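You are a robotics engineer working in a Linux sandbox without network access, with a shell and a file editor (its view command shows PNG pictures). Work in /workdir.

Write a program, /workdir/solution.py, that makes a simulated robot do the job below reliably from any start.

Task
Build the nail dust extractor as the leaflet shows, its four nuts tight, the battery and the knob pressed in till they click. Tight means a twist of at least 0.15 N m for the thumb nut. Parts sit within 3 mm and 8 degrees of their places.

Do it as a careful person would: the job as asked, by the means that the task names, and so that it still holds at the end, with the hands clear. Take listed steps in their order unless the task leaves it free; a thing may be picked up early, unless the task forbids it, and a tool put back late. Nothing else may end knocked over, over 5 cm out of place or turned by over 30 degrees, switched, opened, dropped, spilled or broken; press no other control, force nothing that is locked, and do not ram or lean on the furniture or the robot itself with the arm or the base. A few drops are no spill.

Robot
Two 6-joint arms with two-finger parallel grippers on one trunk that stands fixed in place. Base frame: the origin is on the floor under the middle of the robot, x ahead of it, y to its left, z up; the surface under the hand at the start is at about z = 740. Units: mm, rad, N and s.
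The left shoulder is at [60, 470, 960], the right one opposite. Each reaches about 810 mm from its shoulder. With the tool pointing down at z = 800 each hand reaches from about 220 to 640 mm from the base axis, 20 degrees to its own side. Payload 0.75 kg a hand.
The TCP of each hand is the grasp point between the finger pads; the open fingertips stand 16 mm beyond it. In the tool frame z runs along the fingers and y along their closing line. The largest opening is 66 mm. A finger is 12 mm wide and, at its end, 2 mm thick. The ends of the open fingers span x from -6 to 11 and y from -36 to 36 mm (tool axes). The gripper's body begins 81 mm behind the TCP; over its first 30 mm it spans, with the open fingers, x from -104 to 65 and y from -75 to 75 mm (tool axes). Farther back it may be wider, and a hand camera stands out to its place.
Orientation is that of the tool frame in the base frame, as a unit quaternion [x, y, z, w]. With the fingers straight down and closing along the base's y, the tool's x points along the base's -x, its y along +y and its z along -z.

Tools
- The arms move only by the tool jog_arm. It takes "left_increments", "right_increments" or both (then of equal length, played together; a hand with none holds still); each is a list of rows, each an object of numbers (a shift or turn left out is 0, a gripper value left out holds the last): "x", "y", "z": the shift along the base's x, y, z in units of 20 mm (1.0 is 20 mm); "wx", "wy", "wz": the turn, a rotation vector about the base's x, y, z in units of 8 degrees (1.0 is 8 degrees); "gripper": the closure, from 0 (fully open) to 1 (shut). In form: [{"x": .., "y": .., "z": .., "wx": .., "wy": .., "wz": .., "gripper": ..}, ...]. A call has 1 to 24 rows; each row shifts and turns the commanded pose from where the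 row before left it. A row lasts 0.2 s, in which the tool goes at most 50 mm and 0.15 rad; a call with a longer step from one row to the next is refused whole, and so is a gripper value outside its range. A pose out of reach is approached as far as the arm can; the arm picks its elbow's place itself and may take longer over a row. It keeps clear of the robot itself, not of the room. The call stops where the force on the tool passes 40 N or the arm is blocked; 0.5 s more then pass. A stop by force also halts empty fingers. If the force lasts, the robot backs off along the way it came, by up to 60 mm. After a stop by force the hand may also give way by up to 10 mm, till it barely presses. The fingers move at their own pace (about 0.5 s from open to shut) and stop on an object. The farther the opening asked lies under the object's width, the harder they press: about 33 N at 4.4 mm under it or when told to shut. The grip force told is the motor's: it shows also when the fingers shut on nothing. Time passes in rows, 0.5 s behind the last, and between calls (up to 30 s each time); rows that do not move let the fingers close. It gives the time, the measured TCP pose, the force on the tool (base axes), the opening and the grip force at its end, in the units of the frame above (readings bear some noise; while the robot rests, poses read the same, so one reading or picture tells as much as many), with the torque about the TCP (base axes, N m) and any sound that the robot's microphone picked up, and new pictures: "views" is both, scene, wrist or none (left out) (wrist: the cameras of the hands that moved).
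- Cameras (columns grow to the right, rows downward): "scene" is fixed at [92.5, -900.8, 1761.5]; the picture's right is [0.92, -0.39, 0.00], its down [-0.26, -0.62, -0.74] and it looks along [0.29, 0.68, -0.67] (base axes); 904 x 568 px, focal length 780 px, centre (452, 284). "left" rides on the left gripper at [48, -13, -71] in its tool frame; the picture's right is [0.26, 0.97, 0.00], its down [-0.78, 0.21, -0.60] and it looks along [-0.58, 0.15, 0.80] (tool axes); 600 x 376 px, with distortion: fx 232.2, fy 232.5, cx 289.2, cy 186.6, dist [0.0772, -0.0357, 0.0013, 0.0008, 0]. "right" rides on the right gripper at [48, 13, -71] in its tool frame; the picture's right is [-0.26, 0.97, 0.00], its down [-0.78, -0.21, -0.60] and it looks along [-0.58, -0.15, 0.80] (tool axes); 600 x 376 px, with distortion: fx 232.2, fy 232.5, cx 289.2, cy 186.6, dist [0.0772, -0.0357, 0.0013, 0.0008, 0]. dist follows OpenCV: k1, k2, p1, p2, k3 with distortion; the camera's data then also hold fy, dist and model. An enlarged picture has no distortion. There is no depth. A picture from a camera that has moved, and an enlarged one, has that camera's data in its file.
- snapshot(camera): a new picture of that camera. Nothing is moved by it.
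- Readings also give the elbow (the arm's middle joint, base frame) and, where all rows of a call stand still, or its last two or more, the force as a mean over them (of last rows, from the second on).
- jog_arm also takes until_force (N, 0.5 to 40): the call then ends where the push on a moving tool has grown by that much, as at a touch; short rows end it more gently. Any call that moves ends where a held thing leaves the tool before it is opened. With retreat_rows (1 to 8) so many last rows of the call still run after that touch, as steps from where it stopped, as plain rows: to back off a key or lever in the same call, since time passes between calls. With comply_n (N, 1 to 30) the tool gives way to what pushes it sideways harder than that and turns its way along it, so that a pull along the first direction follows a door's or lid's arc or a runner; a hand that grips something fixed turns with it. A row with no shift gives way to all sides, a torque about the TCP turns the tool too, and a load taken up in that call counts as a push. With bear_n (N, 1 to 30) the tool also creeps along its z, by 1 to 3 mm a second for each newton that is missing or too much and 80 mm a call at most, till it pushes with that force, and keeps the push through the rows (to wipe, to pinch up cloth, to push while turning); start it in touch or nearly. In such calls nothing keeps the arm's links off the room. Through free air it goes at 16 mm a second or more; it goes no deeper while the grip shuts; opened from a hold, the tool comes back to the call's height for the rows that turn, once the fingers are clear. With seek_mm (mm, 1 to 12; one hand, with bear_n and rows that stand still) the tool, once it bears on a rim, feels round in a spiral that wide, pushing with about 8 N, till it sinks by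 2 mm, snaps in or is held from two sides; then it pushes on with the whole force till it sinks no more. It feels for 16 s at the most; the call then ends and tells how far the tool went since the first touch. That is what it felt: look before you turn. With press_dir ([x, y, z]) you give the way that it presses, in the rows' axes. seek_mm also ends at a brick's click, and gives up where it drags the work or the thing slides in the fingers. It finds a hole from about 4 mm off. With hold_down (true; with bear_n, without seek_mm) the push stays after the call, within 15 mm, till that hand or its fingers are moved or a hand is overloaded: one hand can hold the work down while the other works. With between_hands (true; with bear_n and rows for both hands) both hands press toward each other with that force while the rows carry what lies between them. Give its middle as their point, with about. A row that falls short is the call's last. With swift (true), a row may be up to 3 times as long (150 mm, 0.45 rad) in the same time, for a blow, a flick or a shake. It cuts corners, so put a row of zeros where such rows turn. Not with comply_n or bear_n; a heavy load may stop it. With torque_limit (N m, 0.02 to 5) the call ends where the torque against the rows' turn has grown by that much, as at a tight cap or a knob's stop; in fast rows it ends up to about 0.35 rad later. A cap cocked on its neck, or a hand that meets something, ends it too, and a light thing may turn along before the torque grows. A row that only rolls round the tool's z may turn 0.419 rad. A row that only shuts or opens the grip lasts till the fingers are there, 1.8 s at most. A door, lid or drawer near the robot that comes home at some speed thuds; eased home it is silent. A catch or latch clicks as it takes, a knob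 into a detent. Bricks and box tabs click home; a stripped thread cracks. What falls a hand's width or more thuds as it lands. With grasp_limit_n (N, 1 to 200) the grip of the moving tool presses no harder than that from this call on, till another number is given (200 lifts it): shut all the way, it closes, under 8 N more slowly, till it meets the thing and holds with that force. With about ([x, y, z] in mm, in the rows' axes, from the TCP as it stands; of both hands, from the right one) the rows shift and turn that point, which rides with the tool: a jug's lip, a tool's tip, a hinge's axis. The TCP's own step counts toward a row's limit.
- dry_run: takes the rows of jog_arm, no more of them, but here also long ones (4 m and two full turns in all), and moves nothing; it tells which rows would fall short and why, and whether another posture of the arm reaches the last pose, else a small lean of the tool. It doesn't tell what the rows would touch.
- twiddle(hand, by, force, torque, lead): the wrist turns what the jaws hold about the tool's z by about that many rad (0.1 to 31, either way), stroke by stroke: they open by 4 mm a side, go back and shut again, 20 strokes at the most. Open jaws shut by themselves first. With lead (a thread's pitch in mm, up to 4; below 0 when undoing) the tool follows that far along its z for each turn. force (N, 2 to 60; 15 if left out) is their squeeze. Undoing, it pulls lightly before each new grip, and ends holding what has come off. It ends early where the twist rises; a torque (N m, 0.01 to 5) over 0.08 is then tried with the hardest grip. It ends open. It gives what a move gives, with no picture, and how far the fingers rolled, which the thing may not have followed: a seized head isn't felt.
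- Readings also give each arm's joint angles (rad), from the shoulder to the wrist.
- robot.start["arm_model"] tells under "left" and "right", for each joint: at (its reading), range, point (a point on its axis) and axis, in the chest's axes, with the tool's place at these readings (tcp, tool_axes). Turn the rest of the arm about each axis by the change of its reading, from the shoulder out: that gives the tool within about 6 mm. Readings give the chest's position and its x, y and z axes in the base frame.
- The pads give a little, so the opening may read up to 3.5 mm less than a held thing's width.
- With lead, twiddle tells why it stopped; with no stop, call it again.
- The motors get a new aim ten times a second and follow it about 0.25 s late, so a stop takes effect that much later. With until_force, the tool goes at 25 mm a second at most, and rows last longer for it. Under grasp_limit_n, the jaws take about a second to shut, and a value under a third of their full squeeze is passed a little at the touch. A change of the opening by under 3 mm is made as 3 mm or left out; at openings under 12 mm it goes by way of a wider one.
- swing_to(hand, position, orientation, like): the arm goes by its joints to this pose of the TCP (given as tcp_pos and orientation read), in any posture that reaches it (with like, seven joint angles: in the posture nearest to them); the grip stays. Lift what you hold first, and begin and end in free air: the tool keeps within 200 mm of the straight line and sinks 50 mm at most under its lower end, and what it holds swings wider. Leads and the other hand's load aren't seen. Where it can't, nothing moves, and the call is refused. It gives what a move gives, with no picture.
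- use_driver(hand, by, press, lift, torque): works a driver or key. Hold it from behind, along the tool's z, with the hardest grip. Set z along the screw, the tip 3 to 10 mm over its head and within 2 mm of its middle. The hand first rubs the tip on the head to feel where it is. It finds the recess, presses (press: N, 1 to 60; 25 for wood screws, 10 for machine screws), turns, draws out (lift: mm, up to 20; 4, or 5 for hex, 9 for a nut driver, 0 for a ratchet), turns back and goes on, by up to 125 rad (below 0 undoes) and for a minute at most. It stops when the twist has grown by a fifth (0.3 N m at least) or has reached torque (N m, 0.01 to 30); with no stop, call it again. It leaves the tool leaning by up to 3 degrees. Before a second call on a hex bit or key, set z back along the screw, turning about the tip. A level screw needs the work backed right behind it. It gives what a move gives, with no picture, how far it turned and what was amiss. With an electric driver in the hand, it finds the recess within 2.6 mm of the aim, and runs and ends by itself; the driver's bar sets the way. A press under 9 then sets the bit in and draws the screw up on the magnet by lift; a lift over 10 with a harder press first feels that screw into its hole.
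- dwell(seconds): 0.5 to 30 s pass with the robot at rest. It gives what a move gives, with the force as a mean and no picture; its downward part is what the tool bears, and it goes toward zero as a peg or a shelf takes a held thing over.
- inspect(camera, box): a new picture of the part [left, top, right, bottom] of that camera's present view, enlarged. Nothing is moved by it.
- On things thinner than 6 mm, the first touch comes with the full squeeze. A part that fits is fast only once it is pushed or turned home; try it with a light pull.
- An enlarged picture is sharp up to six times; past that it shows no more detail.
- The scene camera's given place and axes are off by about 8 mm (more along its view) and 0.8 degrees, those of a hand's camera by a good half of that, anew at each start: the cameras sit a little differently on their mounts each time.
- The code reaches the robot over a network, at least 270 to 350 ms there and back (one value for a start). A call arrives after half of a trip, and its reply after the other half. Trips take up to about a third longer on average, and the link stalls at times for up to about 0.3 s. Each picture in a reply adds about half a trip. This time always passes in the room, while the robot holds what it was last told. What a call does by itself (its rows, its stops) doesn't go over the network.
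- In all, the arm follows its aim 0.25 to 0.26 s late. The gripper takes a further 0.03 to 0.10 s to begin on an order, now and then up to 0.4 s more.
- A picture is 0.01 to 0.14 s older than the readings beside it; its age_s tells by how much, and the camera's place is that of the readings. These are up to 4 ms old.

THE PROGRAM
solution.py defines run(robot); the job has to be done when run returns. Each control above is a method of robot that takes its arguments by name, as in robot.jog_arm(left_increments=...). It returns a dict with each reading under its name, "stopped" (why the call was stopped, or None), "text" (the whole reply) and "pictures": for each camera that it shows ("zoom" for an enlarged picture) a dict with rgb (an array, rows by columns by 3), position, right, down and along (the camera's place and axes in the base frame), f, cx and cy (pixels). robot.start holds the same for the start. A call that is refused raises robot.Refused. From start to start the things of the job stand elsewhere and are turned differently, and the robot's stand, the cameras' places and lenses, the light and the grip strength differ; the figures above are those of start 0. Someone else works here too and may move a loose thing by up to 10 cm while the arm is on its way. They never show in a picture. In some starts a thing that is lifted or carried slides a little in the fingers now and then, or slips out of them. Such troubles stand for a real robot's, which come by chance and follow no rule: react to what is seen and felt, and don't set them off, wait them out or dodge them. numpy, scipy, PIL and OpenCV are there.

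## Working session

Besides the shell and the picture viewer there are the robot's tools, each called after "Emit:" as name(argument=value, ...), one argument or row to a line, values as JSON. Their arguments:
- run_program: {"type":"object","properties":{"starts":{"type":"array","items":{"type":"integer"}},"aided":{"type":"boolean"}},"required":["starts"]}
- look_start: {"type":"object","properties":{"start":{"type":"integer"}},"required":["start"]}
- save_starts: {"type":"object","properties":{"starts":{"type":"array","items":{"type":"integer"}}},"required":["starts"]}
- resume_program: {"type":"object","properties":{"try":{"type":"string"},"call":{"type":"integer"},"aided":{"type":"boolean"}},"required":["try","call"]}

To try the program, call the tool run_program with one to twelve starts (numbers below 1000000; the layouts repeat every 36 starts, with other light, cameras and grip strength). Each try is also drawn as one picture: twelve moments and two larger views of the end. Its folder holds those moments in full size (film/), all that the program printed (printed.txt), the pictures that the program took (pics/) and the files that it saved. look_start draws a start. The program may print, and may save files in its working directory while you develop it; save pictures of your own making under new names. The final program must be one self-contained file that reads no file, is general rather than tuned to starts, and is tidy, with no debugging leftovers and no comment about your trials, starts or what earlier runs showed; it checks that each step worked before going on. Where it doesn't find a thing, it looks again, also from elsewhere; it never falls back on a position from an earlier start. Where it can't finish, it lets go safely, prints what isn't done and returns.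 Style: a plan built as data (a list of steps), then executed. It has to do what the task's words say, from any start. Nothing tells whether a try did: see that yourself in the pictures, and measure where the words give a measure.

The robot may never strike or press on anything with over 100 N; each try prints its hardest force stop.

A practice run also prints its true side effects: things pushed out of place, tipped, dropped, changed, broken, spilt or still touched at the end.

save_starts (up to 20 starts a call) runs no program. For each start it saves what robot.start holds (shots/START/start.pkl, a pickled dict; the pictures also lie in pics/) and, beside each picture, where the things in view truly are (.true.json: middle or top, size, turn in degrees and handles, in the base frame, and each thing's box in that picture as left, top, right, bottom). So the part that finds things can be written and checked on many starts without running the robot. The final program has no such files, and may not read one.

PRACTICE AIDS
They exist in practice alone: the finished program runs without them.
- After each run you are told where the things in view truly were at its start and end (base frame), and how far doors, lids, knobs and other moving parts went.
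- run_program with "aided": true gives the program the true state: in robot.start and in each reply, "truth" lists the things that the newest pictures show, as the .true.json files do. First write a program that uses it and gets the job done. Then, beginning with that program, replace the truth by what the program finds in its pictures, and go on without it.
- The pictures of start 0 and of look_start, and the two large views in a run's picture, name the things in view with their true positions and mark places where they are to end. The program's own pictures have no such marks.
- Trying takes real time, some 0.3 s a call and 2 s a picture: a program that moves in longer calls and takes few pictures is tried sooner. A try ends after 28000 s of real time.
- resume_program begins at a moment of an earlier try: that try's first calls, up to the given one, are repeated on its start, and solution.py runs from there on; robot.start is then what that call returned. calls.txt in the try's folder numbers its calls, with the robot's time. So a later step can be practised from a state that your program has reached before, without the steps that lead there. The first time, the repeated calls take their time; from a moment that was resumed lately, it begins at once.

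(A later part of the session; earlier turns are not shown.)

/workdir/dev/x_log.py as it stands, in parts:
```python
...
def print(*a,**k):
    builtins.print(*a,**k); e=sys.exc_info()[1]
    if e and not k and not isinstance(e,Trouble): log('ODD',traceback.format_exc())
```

Emit:
run_program(
  starts=[194,196,198,200,202,204,206,207,209,213,215,181],
)

```text
start 194: the program ran to its end; ended at 3640 s after 2019 calls; force stops 0; side effects: none; picture: runs/039_start194/film.png
truly, at the start (base frame, mm): extractor housing middle [467.0, -1.0, 784.0], turned -91.0 degrees; fan damper middle [330.0, 487.0, 745.0], turned -97.0 degrees; frame spacer middle [281.0, 230.0, 745.0], turned -161.0 degrees; fan damper middle [369.0, 516.0, 745.0], turned 46.0 degrees; frame spacer middle [380.0, 367.0, 753.0], turned 3.0 degrees; fan damper middle [541.0, 257.0, 753.0], turned 140.0 degrees; frame spacer middle [322.0, 284.0, 753.0], turned 114.0 degrees; fan damper middle [295.0, 469.0, 745.0], turned -35.0 degrees; frame spacer middle [408.0, 364.0, 753.0], turned 65.0 degrees; extractor fan middle [568.0, 405.0, 760.0], turned 113.0 degrees; filter frame middle [446.0, 201.0, 759.0], turned 13.0 degrees; filter cassette middle [593.0, -377.0, 758.0], turned -81.0 degrees; filter cassette middle [328.0, -233.0, 758.0], turned 179.0 degrees; extractor grille middle [502.0, -223.0, 763.0], turned -90.0 degrees; wrist rest middle [362.0, -443.0, 762.0], turned -94.0 degrees; thumb nut middle [262.0, -161.0, 747.0], turned -78.0 degrees
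truly, at the end (base frame, mm): extractor housing middle [459.0, -3.0, 784.0], turned -92.0 degrees; extractor fan middle [436.0, 24.0, 770.0], turned 88.0 degrees; filter frame middle [435.0, 24.0, 804.0], turned 88.0 degrees; filter cassette middle [434.0, -3.0, 805.0], turned -92.0 degrees; filter cassette middle [436.0, 51.0, 805.0], turned 88.0 degrees; extractor grille middle [435.0, 24.0, 823.0], turned -92.0 degrees; wrist rest middle [540.0, 20.0, 833.0], turned 88.0 degrees; thumb nut middle [381.0, -26.0, 825.0], turned -98.0 degrees; thumb nut middle [385.0, 79.0, 825.0], turned -59.0 degrees; thumb nut middle [486.0, -30.0, 825.0], turned 64.0 degrees; thumb nut middle [490.0, 75.0, 825.0], turned 84.0 degrees; battery pack middle [491.0, -86.0, 781.0], turned -92.0 degrees; speed knob middle [389.0, -82.0, 795.0], turned 134.0 degrees; grille board middle [450.0, -285.0, 748.0], turned -90.0 degrees; fan board middle [450.0, 285.0, 745.0], turned -90.0 degrees
the spacer at 52, -52: there is no free way for the left hand
the spacer at 52, -52: the way is out of the left arm's reach
the spacer at 52, -52: the spacer doesn't sit right in the hand
the spacer at 52, -52: the spacer doesn't sit right in the hand
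the cassette at 0, 27: the cassette isn't where it was
the nut at -52, 52: stopped in row 3 (left hand): the held thing left the tool; the commanded pose is now the measured one
DONE

start 196: the program ran to its end; ended at 3394 s after 1741 calls; force stops 0; side effects: none; picture: runs/039_start196/film.png
truly, at the start (base frame, mm): extractor housing middle [505.0, 48.0, 784.0], turned -85.0 degrees; fan damper middle [472.0, 526.0, 745.0], turned 102.0 degrees; frame spacer middle [369.0, 543.0, 745.0], turned -163.0 degrees; fan damper middle [342.0, 104.0, 745.0], turned 93.0 degrees; frame spacer middle [428.0, 328.0, 753.0], turned -178.0 degrees; fan damper middle [664.0, 119.0, 745.0], turned 25.0 degrees; frame spacer middle [371.0, 254.0, 753.0], turned -179.0 degrees; fan damper middle [340.0, 167.0, 745.0], turned -22.0 degrees; frame spacer middle [348.0, -16.0, 745.0], turned 78.0 degrees; extractor fan middle [608.0, 467.0, 760.0], turned -80.0 degrees; filter frame middle [552.0, 263.0, 759.0], turned -90.0 degrees; filter cassette middle [653.0, -293.0, 757.0], turned -72.0 degrees; filter cassette middle [652.0, -444.0, 750.0], turned 77.0 degrees; extractor grille middle [552.0, -173.0, 763.0], turned -90.0 degrees; wrist rest middle [394.0, -291.0, 763.0], turned -90.0 degrees; thumb nut middle [434.0, -170.0, 755.0], turned 88.0 degrees
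truly, at the end (base frame, mm): extractor housing middle [431.0, 50.0, 784.0], turned -82.0 degrees; extractor fan middle [403.0, 72.0, 770.0], turned -172.0 degrees; filter frame middle [403.0, 72.0, 804.0], turned -82.0 degrees; filter cassette middle [400.0, 99.0, 805.0], turned -82.0 degrees; filter cassette middle [407.0, 46.0, 805.0], turned 98.0 degrees; extractor grille middle [403.0, 73.0, 823.0], turned -83.0 degrees; wrist rest middle [507.0, 87.0, 833.0], turned -82.0 degrees; thumb nut middle [448.0, 132.0, 825.0], turned 110.0 degrees; thumb nut middle [358.0, 14.0, 825.0], turned 79.0 degrees; thumb nut middle [344.0, 118.0, 825.0], turned 132.0 degrees; thumb nut middle [462.0, 28.0, 825.0], turned -33.0 degrees; battery pack middle [476.0, -26.0, 781.0], turned -82.0 degrees; speed knob middle [376.0, -40.0, 795.0], turned -145.0 degrees; fan board middle [500.0, 335.0, 745.0], turned -90.0 degrees; grille board middle [500.0, -235.0, 748.0], turned -90.0 degrees
DONE

start 198: the program ran to its end; ended at 3443 s after 1797 calls; force stops 0; side effects: none; picture: runs/039_start198/film.png
truly, at the start (base frame, mm): extractor housing middle [504.0, 49.0, 784.0], turned -90.0 degrees; fan damper middle [333.0, 410.0, 745.0], turned 98.0 degrees; frame spacer middle [471.0, 499.0, 745.0], turned 69.0 degrees; fan damper middle [316.0, 342.0, 745.0], turned 100.0 degrees; frame spacer middle [322.0, 29.0, 745.0], turned 165.0 degrees; fan damper middle [410.0, 349.0, 753.0], turned 67.0 degrees; frame spacer middle [432.0, 517.0, 745.0], turned 92.0 degrees; frame spacer middle [371.0, 310.0, 753.0], turned 8.0 degrees; extractor fan middle [552.0, 407.0, 760.0], turned -90.0 degrees; filter frame middle [552.0, 263.0, 759.0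], turned -90.0 degrees; filter cassette middle [600.0, -294.0, 758.0], turned -93.0 degrees; filter cassette middle [598.0, -409.0, 755.0], turned 23.0 degrees; extractor grille middle [562.0, -176.0, 763.0], turned -93.0 degrees; wrist rest middle [366.0, -349.0, 763.0], turned -135.0 degrees; thumb nut middle [354.0, -32.0, 747.0], turned -145.0 degrees; thumb nut middle [366.0, 98.0, 747.0], turned 10.0 degrees
truly, at the end (base frame, mm): extractor housing middle [419.0, 46.0, 784.0], turned -86.0 degrees; filter frame middle [392.0, 70.0, 804.0], turned -86.0 degrees; filter cassette middle [394.0, 42.0, 805.0], turned -86.0 degrees; filter cassette middle [391.0, 97.0, 805.0], turned 94.0 degrees; extractor grille middle [392.0, 70.0, 823.0], turned -86.0 degrees; wrist rest middle [497.0, 78.0, 833.0], turned 94.0 degrees; thumb nut middle [448.0, 21.0, 825.0], turned -177.0 degrees; thumb nut middle [441.0, 126.0, 825.0], turned -104.0 degrees; thumb nut middle [344.0, 14.0, 825.0], turned -54.0 degrees; thumb nut middle [336.0, 119.0, 825.0], turned -156.0 degrees; battery pack middle [459.0, -34.0, 781.0], turned -86.0 degrees; speed knob middle [358.0, -41.0, 795.0], turned -127.0 degrees; fan board middle [500.0, 335.0, 745.0], turned -90.0 degrees; grille board middle [507.0, -235.0, 748.0], turned -93.0 degrees
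the nut at 52, 52: the nut isn't where it was
DONE

start 200: the program ran to its end; ended at 3266 s after 1712 calls; force stops 0; side effects: none; picture: runs/039_start200/film.png
truly, at the start (base frame, mm): extractor housing middle [454.0, -8.0, 784.0], turned -89.0 degrees; fan damper middle [477.0, 491.0, 745.0], turned 44.0 degrees; frame spacer middle [322.0, 65.0, 745.0], turned 58.0 degrees; fan damper middle [600.0, 106.0, 745.0], turned -110.0 degrees; frame spacer middle [305.0, 488.0, 745.0], turned 93.0 degrees; fan damper middle [278.0, 347.0, 745.0], turned -126.0 degrees; frame spacer middle [383.0, 188.0, 753.0], turned 20.0 degrees; fan damper middle [284.0, 144.0, 745.0], turned 94.0 degrees; frame spacer middle [413.0, 501.0, 745.0], turned -104.0 degrees; extractor fan middle [602.0, 370.0, 759.0], turned -92.0 degrees; filter frame middle [502.0, 213.0, 759.0], turned -90.0 degrees; filter cassette middle [546.0, -339.0, 758.0], turned -90.0 degrees; filter cassette middle [582.0, -446.0, 756.0], turned -1.0 degrees; extractor grille middle [502.0, -223.0, 763.0], turned -90.0 degrees; wrist rest middle [364.0, -446.0, 761.0], turned -32.0 degrees; thumb nut middle [310.0, -24.0, 747.0], turned 9.0 degrees
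truly, at the end (base frame, mm): extractor housing middle [449.0, -7.0, 784.0], turned -88.0 degrees; filter frame middle [423.0, 18.0, 804.0], turned -88.0 degrees; filter cassette middle [425.0, -9.0, 805.0], turned -88.0 degrees; filter cassette middle [422.0, 45.0, 805.0], turned 92.0 degrees; extractor grille middle [423.0, 19.0, 823.0], turned -88.0 degrees; wrist rest middle [528.0, 23.0, 833.0], turned -87.0 degrees; thumb nut middle [368.0, 68.0, 825.0], turned -99.0 degrees; thumb nut middle [473.0, 73.0, 825.0], turned 171.0 degrees; thumb nut middle [478.0, -32.0, 825.0], turned 28.0 degrees; thumb nut middle [373.0, -37.0, 825.0], turned 106.0 degrees; battery pack middle [487.0, -87.0, 781.0], turned -88.0 degrees; speed knob middle [386.0, -92.0, 795.0], turned 61.0 degrees; grille board middle [450.0, -285.0, 748.0], turned -90.0 degrees; fan board middle [450.0, 285.0, 745.0], turned -90.0 degrees
the spacer at 52, -52: there is no free way for the right hand
DONE

start 202: the program ran to its end; ended at 3592 s after 1803 calls; force stops 0; side effects: none; picture: runs/039_start202/film.png
truly, at the start (base frame, mm): extractor housing middle [468.0, 94.0, 784.0], turned -87.0 degrees; fan damper middle [597.0, 458.0, 753.0], turned 0.0 degrees; frame spacer middle [367.0, 272.0, 753.0], turned -98.0 degrees; fan damper middle [286.0, 126.0, 745.0], turned 71.0 degrees; frame spacer middle [283.0, 374.0, 745.0], turned -13.0 degrees; fan damper middle [401.0, 314.0, 753.0], turned 117.0 degrees; frame spacer middle [271.0, 327.0, 745.0], turned 165.0 degrees; fan damper middle [306.0, 339.0, 745.0], turned -66.0 degrees; frame spacer middle [272.0, -30.0, 745.0], turned 19.0 degrees; extractor fan middle [390.0, 578.0, 757.0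], turned -13.0 degrees; filter frame middle [570.0, 297.0, 759.0], turned -4.0 degrees; filter cassette middle [474.0, -317.0, 758.0], turned -122.0 degrees; filter cassette middle [678.0, -192.0, 750.0], turned 17.0 degrees; extractor grille middle [502.0, -123.0, 763.0], turned -90.0 degrees; wrist rest middle [344.0, -241.0, 763.0], turned -90.0 degrees; thumb nut middle [301.0, 11.0, 747.0], turned -72.0 degrees
truly, at the end (base frame, mm): extractor housing middle [464.0, 99.0, 784.0], turned -88.0 degrees; filter frame middle [439.0, 124.0, 804.0], turned -88.0 degrees; filter cassette middle [440.0, 97.0, 805.0], turned -88.0 degrees; filter cassette middle [438.0, 151.0, 805.0], turned -88.0 degrees; extractor grille middle [438.0, 125.0, 823.0], turned -88.0 degrees; wrist rest middle [544.0, 128.0, 833.0], turned -88.0 degrees; thumb nut middle [489.0, 179.0, 825.0], turned -107.0 degrees; thumb nut middle [384.0, 174.0, 825.0], turned -22.0 degrees; thumb nut middle [493.0, 74.0, 825.0], turned -131.0 degrees; thumb nut middle [388.0, 70.0, 825.0], turned 96.0 degrees; battery pack middle [502.0, 19.0, 781.0], turned 92.0 degrees; speed knob middle [401.0, 14.0, 795.0], turned 167.0 degrees; fan board middle [462.0, 387.0, 745.0], turned -91.0 degrees; grille board middle [450.0, -185.0, 748.0], turned -90.0 degrees
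the frame at 0, 0: stopped in row 7 (left hand): the held thing left the tool; the commanded pose is now the measured one
the nut at 52, -52: the nut isn't where it was
DONE

start 204: the program ran to its end; ended at 3467 s after 1778 calls; force stops 0; side effects: none; picture: runs/039_start204/film.png
truly, at the start (base frame, mm): extractor housing middle [451.0, 104.0, 784.0], turned -91.0 degrees; fan damper middle [472.0, 642.0, 745.0], turned -15.0 degrees; frame spacer middle [482.0, 592.0, 745.0], turned 98.0 degrees; fan damper middle [295.0, 205.0, 745.0], turned 139.0 degrees; frame spacer middle [291.0, 165.0, 745.0], turned 111.0 degrees; fan damper middle [290.0, 311.0, 745.0], turned -11.0 degrees; frame spacer middle [352.0, 338.0, 753.0], turned 33.0 degrees; fan damper middle [296.0, 453.0, 745.0], turned 141.0 degrees; frame spacer middle [406.0, 461.0, 753.0], turned 128.0 degrees; extractor fan middle [502.0, 457.0, 760.0], turned -90.0 degrees; filter frame middle [502.0, 313.0, 759.0], turned -90.0 degrees; filter cassette middle [451.0, -310.0, 758.0], turned -130.0 degrees; filter cassette middle [673.0, -397.0, 750.0], turned -139.0 degrees; extractor grille middle [502.0, -123.0, 763.0], turned -90.0 degrees; wrist rest middle [344.0, -241.0, 763.0], turned -90.0 degrees; thumb nut middle [290.0, 109.0, 747.0], turned -166.0 degrees
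truly, at the end (base frame, mm): extractor housing middle [447.0, 109.0, 784.0], turned -91.0 degrees; filter frame middle [423.0, 135.0, 804.0], turned -91.0 degrees; filter cassette middle [422.0, 108.0, 805.0], turned 89.0 degrees; filter cassette middle [423.0, 162.0, 805.0], turned 89.0 degrees; extractor grille middle [422.0, 136.0, 823.0], turned -91.0 degrees; wrist rest middle [528.0, 133.0, 833.0], turned -91.0 degrees; thumb nut middle [476.0, 187.0, 825.0], turned -155.0 degrees; thumb nut middle [369.0, 84.0, 825.0], turned 30.0 degrees; thumb nut middle [474.0, 82.0, 825.0], turned 36.0 degrees; battery pack middle [480.0, 26.0, 781.0], turned 89.0 degrees; fan board middle [450.0, 385.0, 745.0], turned -90.0 degrees; grille board middle [450.0, -185.0, 748.0], turned -90.0 degrees
DONE

start 206: the program ran to its end; ended at 3350 s after 1728 calls; force stops 0; side effects: none; picture: runs/039_start206/film.png
truly, at the start (base frame, mm): extractor housing middle [517.0, 9.0, 784.0], turned -90.0 degrees; fan damper middle [315.0, 345.0, 745.0], turned 13.0 degrees; frame spacer middle [330.0, 204.0, 745.0], turned -180.0 degrees; fan damper middle [446.0, 211.0, 753.0], turned 45.0 degrees; frame spacer middle [389.0, 468.0, 745.0], turned 69.0 degrees; fan damper middle [449.0, 475.0, 745.0], turned -129.0 degrees; frame spacer middle [338.0, -67.0, 745.0], turned -6.0 degrees; fan damper middle [322.0, 448.0, 745.0], turned -138.0 degrees; frame spacer middle [373.0, -62.0, 745.0], turned 128.0 degrees; extractor fan middle [592.0, 407.0, 760.0], turned -167.0 degrees; filter frame middle [596.0, 229.0, 759.0], turned 47.0 degrees; filter cassette middle [325.0, -236.0, 750.0], turned -11.0 degrees; filter cassette middle [634.0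, -379.0, 758.0], turned 8.0 degrees; extractor grille middle [552.0, -223.0, 763.0], turned -90.0 degrees; wrist rest middle [394.0, -341.0, 763.0], turned -90.0 degrees; thumb nut middle [571.0, -453.0, 747.0], turned -160.0 degrees
truly, at the end (base frame, mm): extractor housing middle [438.0, 23.0, 784.0], turned -89.0 degrees; filter frame middle [413.0, 49.0, 804.0], turned 91.0 degrees; filter cassette middle [413.0, 76.0, 805.0], turned 90.0 degrees; filter cassette middle [414.0, 22.0, 805.0], turned -90.0 degrees; extractor grille middle [413.0, 49.0, 823.0], turned -89.0 degrees; wrist rest middle [519.0, 50.0, 833.0], turned 91.0 degrees; thumb nut middle [466.0, -3.0, 825.0], turned -158.0 degrees; thumb nut middle [361.0, -5.0, 825.0], turned 90.0 degrees; thumb nut middle [360.0, 100.0, 825.0], turned 117.0 degrees; thumb nut middle [465.0, 102.0, 825.0], turned -166.0 degrees; battery pack middle [474.0, -59.0, 781.0], turned -89.0 degrees; speed knob middle [372.0, -60.0, 795.0], turned 66.0 degrees; fan board middle [495.0, 281.0, 745.0], turned -90.0 degrees; grille board middle [500.0, -285.0, 748.0], turned -90.0 degrees
DONE

start 207: the program ran to its end; ended at 3276 s after 1667 calls; force stops 0; side effects: none; picture: runs/039_start207/film.png
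truly, at the start (base frame, mm): extractor housing middle [472.0, -9.0, 784.0], turned -93.0 degrees; fan damper middle [290.0, 288.0, 745.0], turned 158.0 degrees; frame spacer middle [386.0, 216.0, 753.0], turned -9.0 degrees; fan damper middle [420.0, 375.0, 753.0], turned -118.0 degrees; frame spacer middle [281.0, 479.0, 745.0], turned 64.0 degrees; fan damper middle [278.0, 353.0, 745.0], turned 99.0 degrees; fan damper middle [268.0, -130.0, 745.0], turned -166.0 degrees; frame spacer middle [319.0, 228.0, 745.0], turned -142.0 degrees; extractor fan middle [584.0, 404.0, 760.0], turned 34.0 degrees; filter frame middle [542.0, 231.0, 759.0], turned -91.0 degrees; filter cassette middle [718.0, -404.0, 750.0], turned 120.0 degrees; filter cassette middle [420.0, -514.0, 750.0], turned 27.0 degrees; extractor grille middle [502.0, -223.0, 763.0], turned -90.0 degrees; wrist rest middle [344.0, -341.0, 763.0], turned -90.0 degrees; thumb nut middle [265.0, 126.0, 747.0], turned -161.0 degrees; thumb nut middle [311.0, -91.0, 747.0], turned -68.0 degrees
truly, at the end (base frame, mm): extractor housing middle [397.0, -11.0, 784.0], turned -94.0 degrees; extractor fan middle [374.0, 17.0, 770.0], turned -4.0 degrees; filter frame middle [374.0, 16.0, 804.0], turned -94.0 degrees; filter cassette middle [372.0, -10.0, 805.0], turned 86.0 degrees; filter cassette middle [376.0, 43.0, 805.0], turned -94.0 degrees; extractor grille middle [373.0, 17.0, 823.0], turned -94.0 degrees; wrist rest middle [478.0, 9.0, 833.0], turned -94.0 degrees; thumb nut middle [430.0, 65.0, 825.0], turned 154.0 degrees; thumb nut middle [422.0, -40.0, 825.0], turned -113.0 degrees; thumb nut middle [317.0, -32.0, 825.0], turned -98.0 degrees; thumb nut middle [325.0, 73.0, 825.0],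 turned 117.0 degrees; battery pack middle [425.0, -95.0, 781.0], turned -94.0 degrees; speed knob middle [324.0, -88.0, 795.0], turned 112.0 degrees; grille board middle [450.0, -285.0, 748.0], turned -90.0 degrees; fan board middle [492.0, 304.0, 745.0], turned -91.0 degrees
the damper at 52, 52: the nut isn't where it was
DONE

start 209: the program ran to its end; ended at 3236 s after 1666 calls; force stops 0; side effects: none; picture: runs/039_start209/film.png
truly, at the start (base frame, mm): extractor housing middle [419.0, 52.0, 784.0], turned -92.0 degrees; fan damper middle [362.0, 273.0, 753.0], turned 19.0 degrees; frame spacer middle [412.0, 257.0, 753.0], turned 148.0 degrees; fan damper middle [287.0, 311.0, 745.0], turned 88.0 degrees; frame spacer middle [282.0, 263.0, 745.0], turned 135.0 degrees; fan damper middle [327.0, 325.0, 753.0], turned -85.0 degrees; frame spacer middle [425.0, 407.0, 753.0], turned 151.0 degrees; fan damper middle [289.0, 421.0, 745.0], turned 43.0 degrees; frame spacer middle [276.0, 38.0, 745.0], turned 88.0 degrees; extractor fan middle [567.0, 434.0, 760.0], turned 106.0 degrees; filter frame middle [513.0, 267.0, 759.0], turned -90.0 degrees; filter cassette middle [533.0, -490.0, 750.0], turned 109.0 degrees; filter cassette middle [541.0, -317.0, 758.0], turned 12.0 degrees; extractor grille middle [506.0, -171.0, 763.0], turned -91.0 degrees; wrist rest middle [343.0, -401.0, 761.0], turned 64.0 degrees; thumb nut middle [264.0, 127.0, 747.0], turned 166.0 degrees
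truly, at the end (base frame, mm): extractor housing middle [414.0, 58.0, 784.0], turned -92.0 degrees; filter frame middle [389.0, 85.0, 804.0], turned -92.0 degrees; filter cassette middle [389.0, 58.0, 805.0], turned -92.0 degrees; filter cassette middle [391.0, 112.0, 805.0], turned 88.0 degrees; extractor grille middle [389.0, 85.0, 823.0], turned -92.0 degrees; wrist rest middle [494.0, 81.0, 833.0], turned 88.0 degrees; thumb nut middle [440.0, 30.0, 825.0], turned 81.0 degrees; thumb nut middle [339.0, 139.0, 825.0], turned 52.0 degrees; thumb nut middle [444.0, 135.0, 825.0], turned 53.0 degrees; thumb nut middle [335.0, 34.0, 825.0], turned -81.0 degrees; battery pack middle [445.0, -26.0, 781.0], turned -92.0 degrees; speed knob middle [344.0, -22.0, 795.0], turned 63.0 degrees; fan board middle [460.0, 339.0, 745.0], turned -90.0 degrees; grille board middle [453.0, -232.0, 748.0], turned -91.0 degrees
the damper at 52, 52: the damper isn't where it was
DONE

start 213: the program ran to its end; ended at 3252 s after 1656 calls; force stops 0; side effects: none; picture: runs/039_start213/film.png
truly, at the start (base frame, mm): extractor housing middle [477.0, -1.0, 784.0], turned -96.0 degrees; fan damper middle [397.0, 241.0, 753.0], turned 91.0 degrees; frame spacer middle [283.0, 291.0, 745.0], turned 42.0 degrees; fan damper middle [316.0, 53.0, 745.0], turned 55.0 degrees; frame spacer middle [283.0, 403.0, 745.0], turned 97.0 degrees; fan damper middle [367.0, 308.0, 753.0], turned -102.0 degrees; frame spacer middle [273.0, 172.0, 745.0], turned 158.0 degrees; fan damper middle [612.0, 149.0, 745.0], turned -30.0 degrees; frame spacer middle [294.0, -21.0, 745.0], turned 42.0 degrees; extractor fan middle [482.0, 423.0, 760.0], turned 105.0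 degrees; filter frame middle [502.0, 213.0, 759.0], turned -90.0 degrees; filter cassette middle [583.0, -457.0, 755.0], turned -125.0 degrees; filter cassette middle [466.0, -525.0, 750.0], turned 174.0 degrees; extractor grille middle [502.0, -223.0, 763.0], turned -90.0 degrees; wrist rest middle [324.0, -316.0, 763.0], turned 136.0 degrees; thumb nut middle [318.0, -504.0, 747.0], turned -48.0 degrees
truly, at the end (base frame, mm): extractor housing middle [474.0, 8.0, 784.0], turned -95.0 degrees; filter frame middle [451.0, 37.0, 804.0], turned -95.0 degrees; filter cassette middle [453.0, 64.0, 805.0], turned -95.0 degrees; filter cassette middle [449.0, 10.0, 805.0], turned 85.0 degrees; extractor grille middle [451.0, 36.0, 823.0], turned -95.0 degrees; wrist rest middle [556.0, 28.0, 833.0], turned 85.0 degrees; thumb nut middle [403.0, 93.0, 825.0], turned -110.0 degrees; thumb nut middle [499.0, -20.0, 825.0], turned -89.0 degrees; thumb nut middle [394.0, -11.0, 825.0], turned -70.0 degrees; thumb nut middle [508.0, 84.0, 825.0], turned -82.0 degrees; battery pack middle [501.0, -76.0, 781.0], turned -95.0 degrees; speed knob middle [400.0, -68.0, 795.0], turned -90.0 degrees; fan board middle [450.0, 285.0, 745.0], turned -90.0 degrees; grille board middle [450.0, -285.0, 748.0], turned -90.0 degrees
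DONE

start 215: the program ran to its end; ended at 3171 s after 1653 calls; force stops 0; side effects: none; picture: runs/039_start215/film.png
truly, at the start (base frame, mm): extractor housing middle [453.0, -3.0, 784.0], turned -90.0 degrees; fan damper middle [426.0, 476.0, 745.0], turned 7.0 degrees; frame spacer middle [338.0, 520.0, 745.0], turned -109.0 degrees; fan damper middle [282.0, 45.0, 745.0], turned 138.0 degrees; fan damper middle [605.0, 355.0, 747.0], turned -86.0 degrees; frame spacer middle [345.0, 478.0, 745.0], turned -4.0 degrees; fan damper middle [303.0, -13.0, 745.0], turned 6.0 degrees; frame spacer middle [313.0, 90.0, 745.0], turned 21.0 degrees; extractor fan middle [506.0, 340.0, 760.0], turned -91.0 degrees; filter frame middle [504.0, 196.0, 759.0], turned -91.0 degrees; filter cassette middle [569.0, -342.0, 758.0], turned 95.0 degrees; filter cassette middle [476.0, -540.0, 750.0], turned 101.0 degrees; extractor grille middle [488.0, -207.0, 763.0], turned -2.0 degrees; wrist rest middle [295.0, -378.0, 761.0], turned -89.0 degrees; thumb nut middle [419.0, -394.0, 755.0], turned -142.0 degrees; thumb nut middle [286.0, -72.0, 747.0], turned 90.0 degrees
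truly, at the end (base frame, mm): extractor housing middle [445.0, -4.0, 784.0], turned -89.0 degrees; filter frame middle [420.0, 22.0, 804.0], turned -90.0 degrees; filter cassette middle [420.0, -5.0, 805.0], turned 91.0 degrees; filter cassette middle [419.0, 48.0, 805.0], turned -90.0 degrees; extractor grille middle [420.0, 22.0, 823.0], turned 90.0 degrees; wrist rest middle [524.0, 22.0, 833.0], turned -90.0 degrees; thumb nut middle [367.0, 73.0, 825.0], turned 150.0 degrees; thumb nut middle [472.0, 74.0, 825.0], turned 51.0 degrees; thumb nut middle [472.0, -31.0, 825.0], turned 30.0 degrees; thumb nut middle [367.0, -32.0, 825.0], turned 136.0 degrees; battery pack middle [480.0, -86.0, 781.0], turned -89.0 degrees; speed knob middle [378.0, -87.0, 795.0], turned -112.0 degrees; grille board middle [450.0, -285.0, 748.0], turned -90.0 degrees; fan board middle [453.0, 269.0, 745.0], turned -91.0 degrees
the fan at 0, 0: the fan isn't where it was
DONE

start 181: the program ran to its end; ended at 3185 s after 1663 calls; force stops 0; side effects: none; picture: runs/039_start181/film.png
truly, at the start (base frame, mm): extractor housing middle [460.0, 0.0, 784.0], turned -90.0 degrees; fan damper middle [345.0, 295.0, 753.0], turned 14.0 degrees; fan damper middle [442.0, 131.0, 745.0], turned -18.0 degrees; frame spacer middle [331.0, 230.0, 753.0], turned -68.0 degrees; fan damper middle [610.0, 91.0, 745.0], turned 139.0 degrees; frame spacer middle [316.0, -93.0, 745.0], turned 125.0 degrees; fan damper middle [285.0, 53.0, 745.0], turned 179.0 degrees; frame spacer middle [278.0, 320.0, 745.0], turned 174.0 degrees; extractor fan middle [502.0, 357.0, 760.0], turned -90.0 degrees; filter frame middle [502.0, 213.0, 759.0], turned -90.0 degrees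; filter cassette middle [599.0, -377.0, 757.0], turned 95.0 degrees; filter cassette middle [517.0, -519.0, 750.0], turned 105.0 degrees; extractor grille middle [502.0, -223.0, 763.0], turned -90.0 degrees; wrist rest middle [334.0, -447.0, 760.0], turned 10.0 degrees; thumb nut middle [290.0, 100.0, 747.0], turned -83.0 degrees; thumb nut middle [618.0, -102.0, 747.0], turned -64.0 degrees
truly, at the end (base frame, mm): extractor housing middle [430.0, -10.0, 784.0], turned -90.0 degrees; filter frame middle [405.0, 16.0, 804.0], turned -90.0 degrees; filter cassette middle [406.0, 43.0, 805.0], turned 90.0 degrees; filter cassette middle [406.0, -10.0, 805.0], turned 90.0 degrees; extractor grille middle [405.0, 16.0, 823.0], turned -90.0 degrees; wrist rest middle [511.0, 16.0, 833.0], turned -90.0 degrees; thumb nut middle [457.0, 68.0, 825.0], turned -131.0 degrees; thumb nut middle [353.0, -37.0, 825.0], turned -86.0 degrees; thumb nut middle [352.0, 68.0, 825.0], turned 136.0 degrees; thumb nut middle [458.0, -37.0, 825.0], turned 140.0 degrees; battery pack middle [465.0, -92.0, 781.0], turned -90.0 degrees; speed knob middle [364.0, -93.0, 795.0], turned -60.0 degrees; fan board middle [450.0, 285.0, 745.0], turned -90.0 degrees; grille board middle [450.0, -285.0, 748.0], turned -90.0 degrees
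DONE
```

View /workdir/runs/039_start204/film.png

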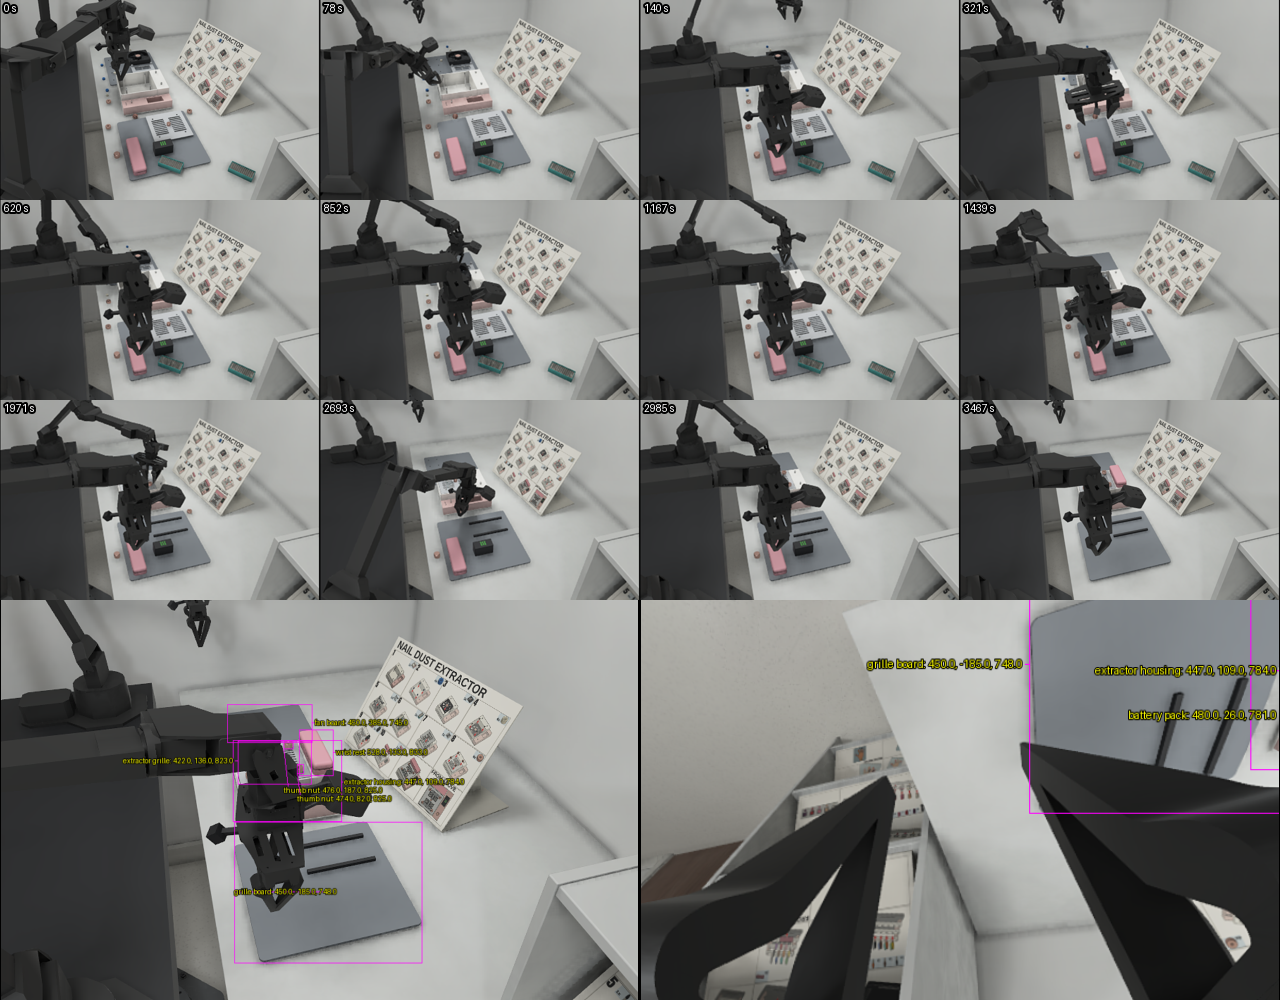

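```bash
cd /workdir; for s in 194 200; do echo == $s; grep -v '  fit\|TEXT\|  dip\|  turn\|anchor\|   down\|   gap' runs/039_start$s/log.txt | awk '/^STEP 6 /,/^STEP 7 /' | cut -c1-200; done; grep -l 'leant\|blocked' runs/039_*/log.txt; grep -h TEXT runs/039_*/log.txt | cut -c1-160 | sed 's/TEXT [0-9]* //' | sort | uniq -c | sort -rn | head; grep -c ' ok ' out/dry_s6.txt out/dry_s7.txt; grep -v ' ok ' out/dry_s[67].txt | cut -c1-100
```

```text
== 194
STEP 6 the spacer at 52, -52 call 469 real 803 cpu 89
 TAKE spacer [380.9 367.2 748.9] tilt 1 left lean 25->25 cost 1.6  True call 469
   load q0.79 tilt 0.7
   load q0.77 tilt 0.3
   housing q0.66 209 [-0.3 -0.1  0.1  0.  -0.   0. ]
   load q0.54 tilt 10.8
   insert False over -4.9 err [-0.  -0.3  1.6 -0.5  0.7  0.1] push -0.3 call 503
 TROUBLE there is no free way for the left hand call 504
 RECOVER call 504
 TROUBLE the spacer  call 521
   MOVE_HOUSING q0.75 [-0.7 -0.2 -0.2  0.  -0.   0.1]
   NOT SIGHTED q0.30 37 [-0.9  1.1 -4.  -0.1 -0.2  0. ] call 525
 EX 529 [380.8 370.  754.5] ['spacer'] ('spacer', array([380.1, 369.3, 748.9]), 'tilt 0')
 TAKE spacer [322.7 284.2 749.5] tilt 0 left lean 25->25 cost 1.6  True call 529
   load q0.71 tilt 0.9
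   load q0.79 tilt 0.4
   housing q0.62 210 [ 0.2 -0.2 -0.2  0.1  0.   0. ]
   wiggle 2 z 847.2 err [-2.3  1.9 -8.2  0.1  1.5  0.2] push 6.5
   load q0.69 tilt 9.9
   insert False over 1.5 err [-1.9  1.  -7.4 -0.2  1.6  0.1] push 6.7 call 560
   load q0.68 tilt 0.9
   housing q0.67 182 [ 0.2  0.   0.1  0.1 -0.1 -0. ]
   insert False over 10.0 err [-1.1 -1.2  2.  -1.2  1.6 -0.3] push -0.8 call 574
   load q0.70 tilt 7.8
   housing q0.68 183 [ 0.2 -0.1  0.   0.1 -0.   0. ]
 TROUBLE the way is out of the left arm's reach call 589
 RECOVER call 589
 TROUBLE the spacer  call 606
   MOVE_HOUSING q0.71 [ 0.7  0.3 -0.3 -0.  -0.  -0.1]
   NOT SIGHTED q0.29 34 [-1.2  0.9 -4.5 -0.1 -0.1 -0. ] call 610
 EX 614 [320.5 285.2 755. ] ['spacer'] ('spacer', array([321.1, 285.4, 749.4]), 'tilt 0')
 TAKE spacer [281.4 230.4 741. ] tilt 0 left lean 25->25 cost 1.6  True call 614
   load q0.82 tilt 1.1
   load q0.75 tilt 0.6
   housing q0.62 209 [-0.5 -0.3  0.   0.1 -0.   0.1]
   wiggle 2 z 847.2 err [ -2.4   1.3 -10.4  -0.1   1.4   0.2] push 6.8
 TROUBLE the spacer doesn't sit right in the hand call 647
 RECOVER call 647
 TROUBLE the spacer  call 662
   NOT SIGHTED q0.29 35 [-1.1  1.  -4.7 -0.1  0.   0. ] call 667
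 REVIEW [282.7 232.5 762. ] call 667
   sighted q0.90 383 [ 0.1  0.2  0.1 -0.1 -0.1  0.1] call 669
   sighted q0.88 91 [-0.   0.2 -0.8  0.1 -0.  -0. ] call 671
 EX 675 [280.  232.2 749.3] ['spacer'] ('spacer', array([281.5, 233.3, 741.2]), 'tilt 0')
 TAKE spacer [321.1 285.4 749.4] tilt 0 left lean 25->25 cost 1.8  True call 675
   load q0.72 tilt 1.0
   load q0.70 tilt 0.5
   housing q0.67 208 [-0.3 -0.3  0.1  0.  -0.   0.1]
 TROUBLE the spacer doesn't sit right in the hand call 707
 RECOVER call 707
 TROUBLE the spacer  call 724
   NOT SIGHTED q0.29 38 [-1.1  0.8 -4.5 -0.1 -0.   0. ] call 728
 REVIEW [323.5 285.4 770.4] call 728
   sighted q0.90 380 [ 0.2  0.3  0.1 -0.1 -0.1  0.1] call 730
   sighted q0.90 91 [ 0.1  0.4 -0.5  0.1 -0.1  0. ] call 732
   sighted q0.73 91 [-0.1 -0.5 -1.2  0.  -0.4 -0. ] call 734
 EX 738 [320.4 287.3 753.7] ['spacer'] ('spacer', array([325.3, 286.1, 748.9]), 'tilt 0')
 TAKE spacer [380.1 369.3 748.9] tilt 0 left lean 25->25 cost 1.8  True call 738
   load q0.73 tilt 0.6
   load q0.76 tilt 0.1
   housing q0.67 204 [-0.6 -0.3  0.3 -0.  -0.   0. ]
   wiggle 2 z 846.9 err [ -2.6   1.7 -10.3   0.4   0.8   0.1] push 7.6
   load q0.54 tilt 10.6
   insert False over 0.9 err [ -2.6   0.1 -12.5   0.2   1.   -0.2] push 6.5 call 773
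   load q0.66 tilt 1.3
   housing q0.70 183 [-0.3 -0.2 -0.   0.1 -0.   0.1]
   load q0.51 tilt 0.1
   insert True over -3.8 err [-1.6  1.7 -3.8  0.2  0.9  0.3] push 1.3 call 791
   sighted q0.89 60 [ 0.2 -0.2  0.3 -0.   0.  -0. ] call 795
CK 07 call 795 t 1399.4
STEP 7 the spacer at -52, 52 call 795 real 1104 cpu 100
== 200
STEP 6 the spacer at 52, -52 call 484 real 824 cpu 94
 TAKE spacer [324.   63.3 740.1] tilt 0 right lean 15->15 cost 0.9  True call 484
   load q0.62 tilt 1.1
   load q0.79 tilt 0.4
   housing q0.73 268 [-0.1  0.1  0.2 -0.1 -0.  -0. ]
   load q0.53 tilt 0.5
   insert False over -2.5 err [-0.3 -1.3  0.2 -0.5 -0.4 -0.1] push 1.3 call 517
   load q0.80 tilt 0.4
   housing q0.75 270 [-0.2  0.4  0.3 -0.1 -0.  -0.1]
   load q0.54 tilt 0.3
   insert False over -2.3 err [-0.7 -0.9 -1.8 -0.3  0.2 -0.2] push 0.1 call 536
   load q0.77 tilt 1.0
   housing q0.76 271 [-0.   0.3  0.4 -0.1 -0.1 -0. ]
   load q0.51 tilt 12.0
   insert False over -2.0 err [-0.1 -0.7 -1.6 -0.5  0.5  0.1] push 0.6 call 555
 TROUBLE there is no free way for the right hand call 556
 RECOVER call 556
 TROUBLE the spacer  call 576
   NOT SIGHTED q0.54 38 [ 0.1 -2.  -4.4  0.2  0.   0. ] call 581
 EX 585 [325.8  67.1 745.4] ['spacer'] ('spacer', array([325.6,  66.5, 739.4]), 'tilt 0')
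 TAKE spacer [308.5 486.8 738.5] tilt 0 left lean 25->25 cost 1.8  True call 585
   load q0.65 tilt 0.2
   load q0.81 tilt 0.3
   housing q0.77 196 [ 0.1 -0.1  0.   0.  -0.   0.1]
   load q0.74 tilt 0.8
   insert True over -1.9 err [-0.5  0.1  1.5 -0.2  0.6  0.1] push -0.3 call 621
   sighted q0.85 36 [-0.2  0.1  0.1 -0.1  0.   0. ] call 625
CK 07 call 625 t 1185.4
STEP 7 the spacer at -52, 52 call 625 real 946 cpu 99
     24    ['heard: snap']
      1    ['stopped in row 7 (left hand): the held thing left the tool; the commanded pose is now the measured one']
      1    ['stopped in row 3 (left hand): the held thing left the tool; the commanded pose is now the measured one']
out/dry_s6.txt:35
out/dry_s7.txt:36
out/dry_s6.txt:037_start112 seed 6 L4 FAILED the nut at -52, -52 46s carries 19 worst [(2.8, 'nut', 
```

```bash
cd /workdir && cat dev/mont.py | head -20; ls runs/039_start194/f_0[4-7]*.jpg | sed 's/.*f_//' | tr '\n' ' '; echo; ls runs/039_start200/f_0[56]*.jpg | sed 's/.*f_//' | tr '\n' ' '; awk '/^STEP 6 /,/^STEP 7 /' runs/039_start194/log.txt | head -60 | cut -c1-150
```

```text
import sys,cv2,numpy as np
# mont.py out cols scale files...
out,cols,sc=sys.argv[1],int(sys.argv[2]),float(sys.argv[3])
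ims=[]
for f in sys.argv[4:]:
    im=cv2.imread(f); im=cv2.resize(im,None,fx=sc,fy=sc,interpolation=cv2.INTER_AREA if sc<1 else cv2.INTER_CUBIC)
    cv2.putText(im,f.split('/')[-1][:-4],(3,14),0,.5,(0,255,255),1); ims.append(im)
h=max(i.shape[0] for i in ims); w=max(i.shape[1] for i in ims)
rows=(len(ims)+cols-1)//cols
M=np.zeros((rows*h,cols*w,3),np.uint8)
for k,i in enumerate(ims): M[k//cols*h:k//cols*h+i.shape[0],k%cols*w:k%cols*w+i.shape[1]]=i
cv2.imwrite(out,M)
0426.jpg 0430.jpg 0433.jpg 0442.jpg 0445.jpg 0465.jpg 0469.jpg 0473.jpg 0482.jpg 0485.jpg 0503.jpg 0525.jpg 0527.jpg 0529.jpg 0532.jpg 0541.jpg 0544.jpg 0560.jpg 0563.jpg 0577.jpg 0610.jpg 0612.jpg 0614.jpg 0617.jpg 0629.jpg 0632.jpg 0647.jpg 0667.jpg 0669.jpg 0671.jpg 0673.jpg 0675.jpg 0678.jpg 0687.jpg 0691.jpg 0707.jpg 0728.jpg 0730.jpg 0732.jpg 0734.jpg 0736.jpg 0738.jpg 0742.jpg 0752.jpg 0756.jpg 0773.jpg 0776.jpg 0791.jpg 0795.jpg 0798.jpg 
0500.jpg 0504.jpg 0517.jpg 0520.jpg 0536.jpg 0539.jpg 0555.jpg 0581.jpg 0583.jpg 0585.jpg 0590.jpg 0603.jpg 0606.jpg 0621.jpg 0625.jpg 0629.jpg 0639.jpg 0642.jpg 0660.jpg 0664.jpg 0668.jpg 0677.jpg 0682.jpg 0695.jpg 0699.jpg STEP 6 the spacer at 52, -52 call 469 real 803 cpu 89
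 TAKE spacer [380.9 367.2 748.9] tilt 1 left lean 25->25 cost 1.6  True call 469
   fit spacer q0.90 91 [-0.2 -0.   0.1 -0.  -0.   0. ]
   down 479 [ 0.8  0.5  0.7 -0.3 -0.1  0.3] push 0.6
  fit-shut 480 11.2 15.1
   gap 11.2 14.6
   fit spacer q0.79 45 [ 0.7  0.  -0.1 -0.1  0.1 -0. ]
   fit spacer q0.79 45 [ 0.8  0.1 -0.2 -0.1  0.1 -0. ]
   fit spacer q0.61 45 [ 0.8  0.4 -1.   0.6  0.1  0.1]
   fit spacer q0.71 45 [ 1.   0.4  0.3  4.4 -3.   0. ]
   fit spacer q0.77 45 [ 1.2  1.   2.1  0.4  0.  -0. ]
   fit spacer q0.64 45 [1.2 1.3 1.3 1.2 0.5 0.2]
   fit spacer q0.61 44 [ 1.8  2.1  1.1  0.3 -0.1 -0. ]
   fit spacer q0.54 46 [ 2.4  3.4  2.3 -3.7  2.6 -0.1]
   fit spacer q0.59 45 [1.6 2.2 3.6 1.1 0.1 0.1]
   fit spacer q0.55 45 [ 3.   4.2  1.5 -3.8  1.6  0.1]
   load q0.79 tilt 0.7
   fit spacer q0.77 43 [ 0.  -0.1 -0.2 -0.2  0.1 -0. ]
   fit spacer q0.77 43 [ 0.1 -0.2 -0.3 -0.5  0.2 -0. ]
   fit spacer q0.68 44 [-0.1  0.1 -0.9  2.9  3.6 -0.1]
   fit spacer q0.59 43 [ 0.8 -0.8 -0.9 -0.2  0.6  0.1]
   fit spacer q0.78 42 [ 1.1 -0.8  1.9 -0.3 -0.3 -0. ]
   fit spacer q0.62 43 [ 1.  -0.7  1.2  0.4  0.6 -0. ]
   fit spacer q0.64 42 [ 2.1 -1.6  1.  -0.3 -0.1  0. ]
   fit spacer q0.44 44 [ 3.  -2.8  1.9  2.6 -2.   0. ]
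   fit spacer q0.47 45 [ 4.2 -3.1  0.4 -0.6 -0.  -0.1]
   fit spacer q0.41 49 [ 3.  -3.6  1.2  2.4 -0.4 -0.3]
   load q0.77 tilt 0.3
   housing q0.66 209 [-0.3 -0.1  0.1  0.  -0.   0. ]
   down 495 [-0.1  0.1  3.4 -0.5  0.8  0.1] push -0.8
   fit spacer q0.61 13 [-0.1  0.   0.  -0.  -0.  -0. ]
   fit spacer q0.60 12 [ 0.  0.  0. -0.  0. -0.]
   fit spacer q0.54 21 [ 0.4  0.1 -0.7 -1.9 -1.  -0.1]
   fit spacer q0.52 11 [-0.2 -0.3  0.4 -0.7 -0.3  0. ]
   fit spacer q0.53 12 [ 1.5 -1.2  1.2 -0.   0.1  0. ]
   fit spacer q0.56 11 [ 1.5 -0.8  1.   0.2  0.2  0. ]
   fit spacer q0.53 12 [ 2.1 -1.9  0.7  0.9  0.6 -0. ]
   fit spacer q0.12 21 [ 2.  -1.1  0.8 -0.3 -0.1 -0. ]
   fit spacer q0.22 14 [ 2.1 -2.1  1.   0.6 -0.6  0.2]
   fit spacer q0.12 24 [ 2.3 -0.8  0.7 -0.6  0.1  0.1]
   load q0.54 tilt 10.8
   insert False over -4.9 err [-0.  -0.3  1.6 -0.5  0.7  0.1] push -0.3 call 503
 TROUBLE there is no free way for the left hand call 504
 RECOVER call 504
   down 512 [-0.6 -0.5 -0.1 -0.6  0.7  0. ] push 0.4
 TROUBLE the spacer  call 521
   MOVE_HOUSING q0.75 [-0.7 -0.2 -0.2  0.  -0.   0.1]
   fit spacer q0.30 37 [-0.9  1.1 -4.  -0.1 -0.2  0. ]
   NOT SIGHTED q0.30 37 [-0.9  1.1 -4.  -0.1 -0.2  0. ] call 525
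   fit spacer q0.77 91 [ 0.1 -0.2  2.1  0.2 -0.1  0. ]
   fit spacer q0.77 91 [ 0.1 -3.7  1.8  0.2 -0.2  0. ]
   fit spacer q0.77 91 [ 0.1  2.1  2.2  0.2 -0.1  0. ]
   fit spacer q0.77 91 [ 2.5 -1.4  1.9  0.2 -0.2 -0. ]
   fit spacer q0.74 182 [ 0.   0.5 -0.9  0.8 -0.1  0. ]
   fit spacer q0.74 182 [ 0. -0. -0.  0. -0.  0.]
   fit spacer q0.75 91 [-0.  -0.2  0.4 -0.  -0.  -0. ]
   fit spacer q0.72 91 [-0.   0.2  0.4  0.  -0.   0. ]
   fit spacer q0.76 91 [-0.  -0.1  0.3  0.  -0.   0. ]
   fit spacer q0.71 91 [-0.   0.2  0.5  0.  -0.   0. ]
   fit spacer q0.74 182 [ 0.   0.4 -0.7  0.8 -0.1  0. ]
```

```bash
cd /workdir && python dev/mont.py out/m.jpg 4 0.55 runs/039_start194/f_0{485,503,560,577,647,707,773,791}.jpg runs/039_start200/f_0{504,517,536,555}.jpg && python -c "
import cv2; print(cv2.imread('/workdir/out/m.jpg').shape)"
```

```text
(621, 1320, 3)
```

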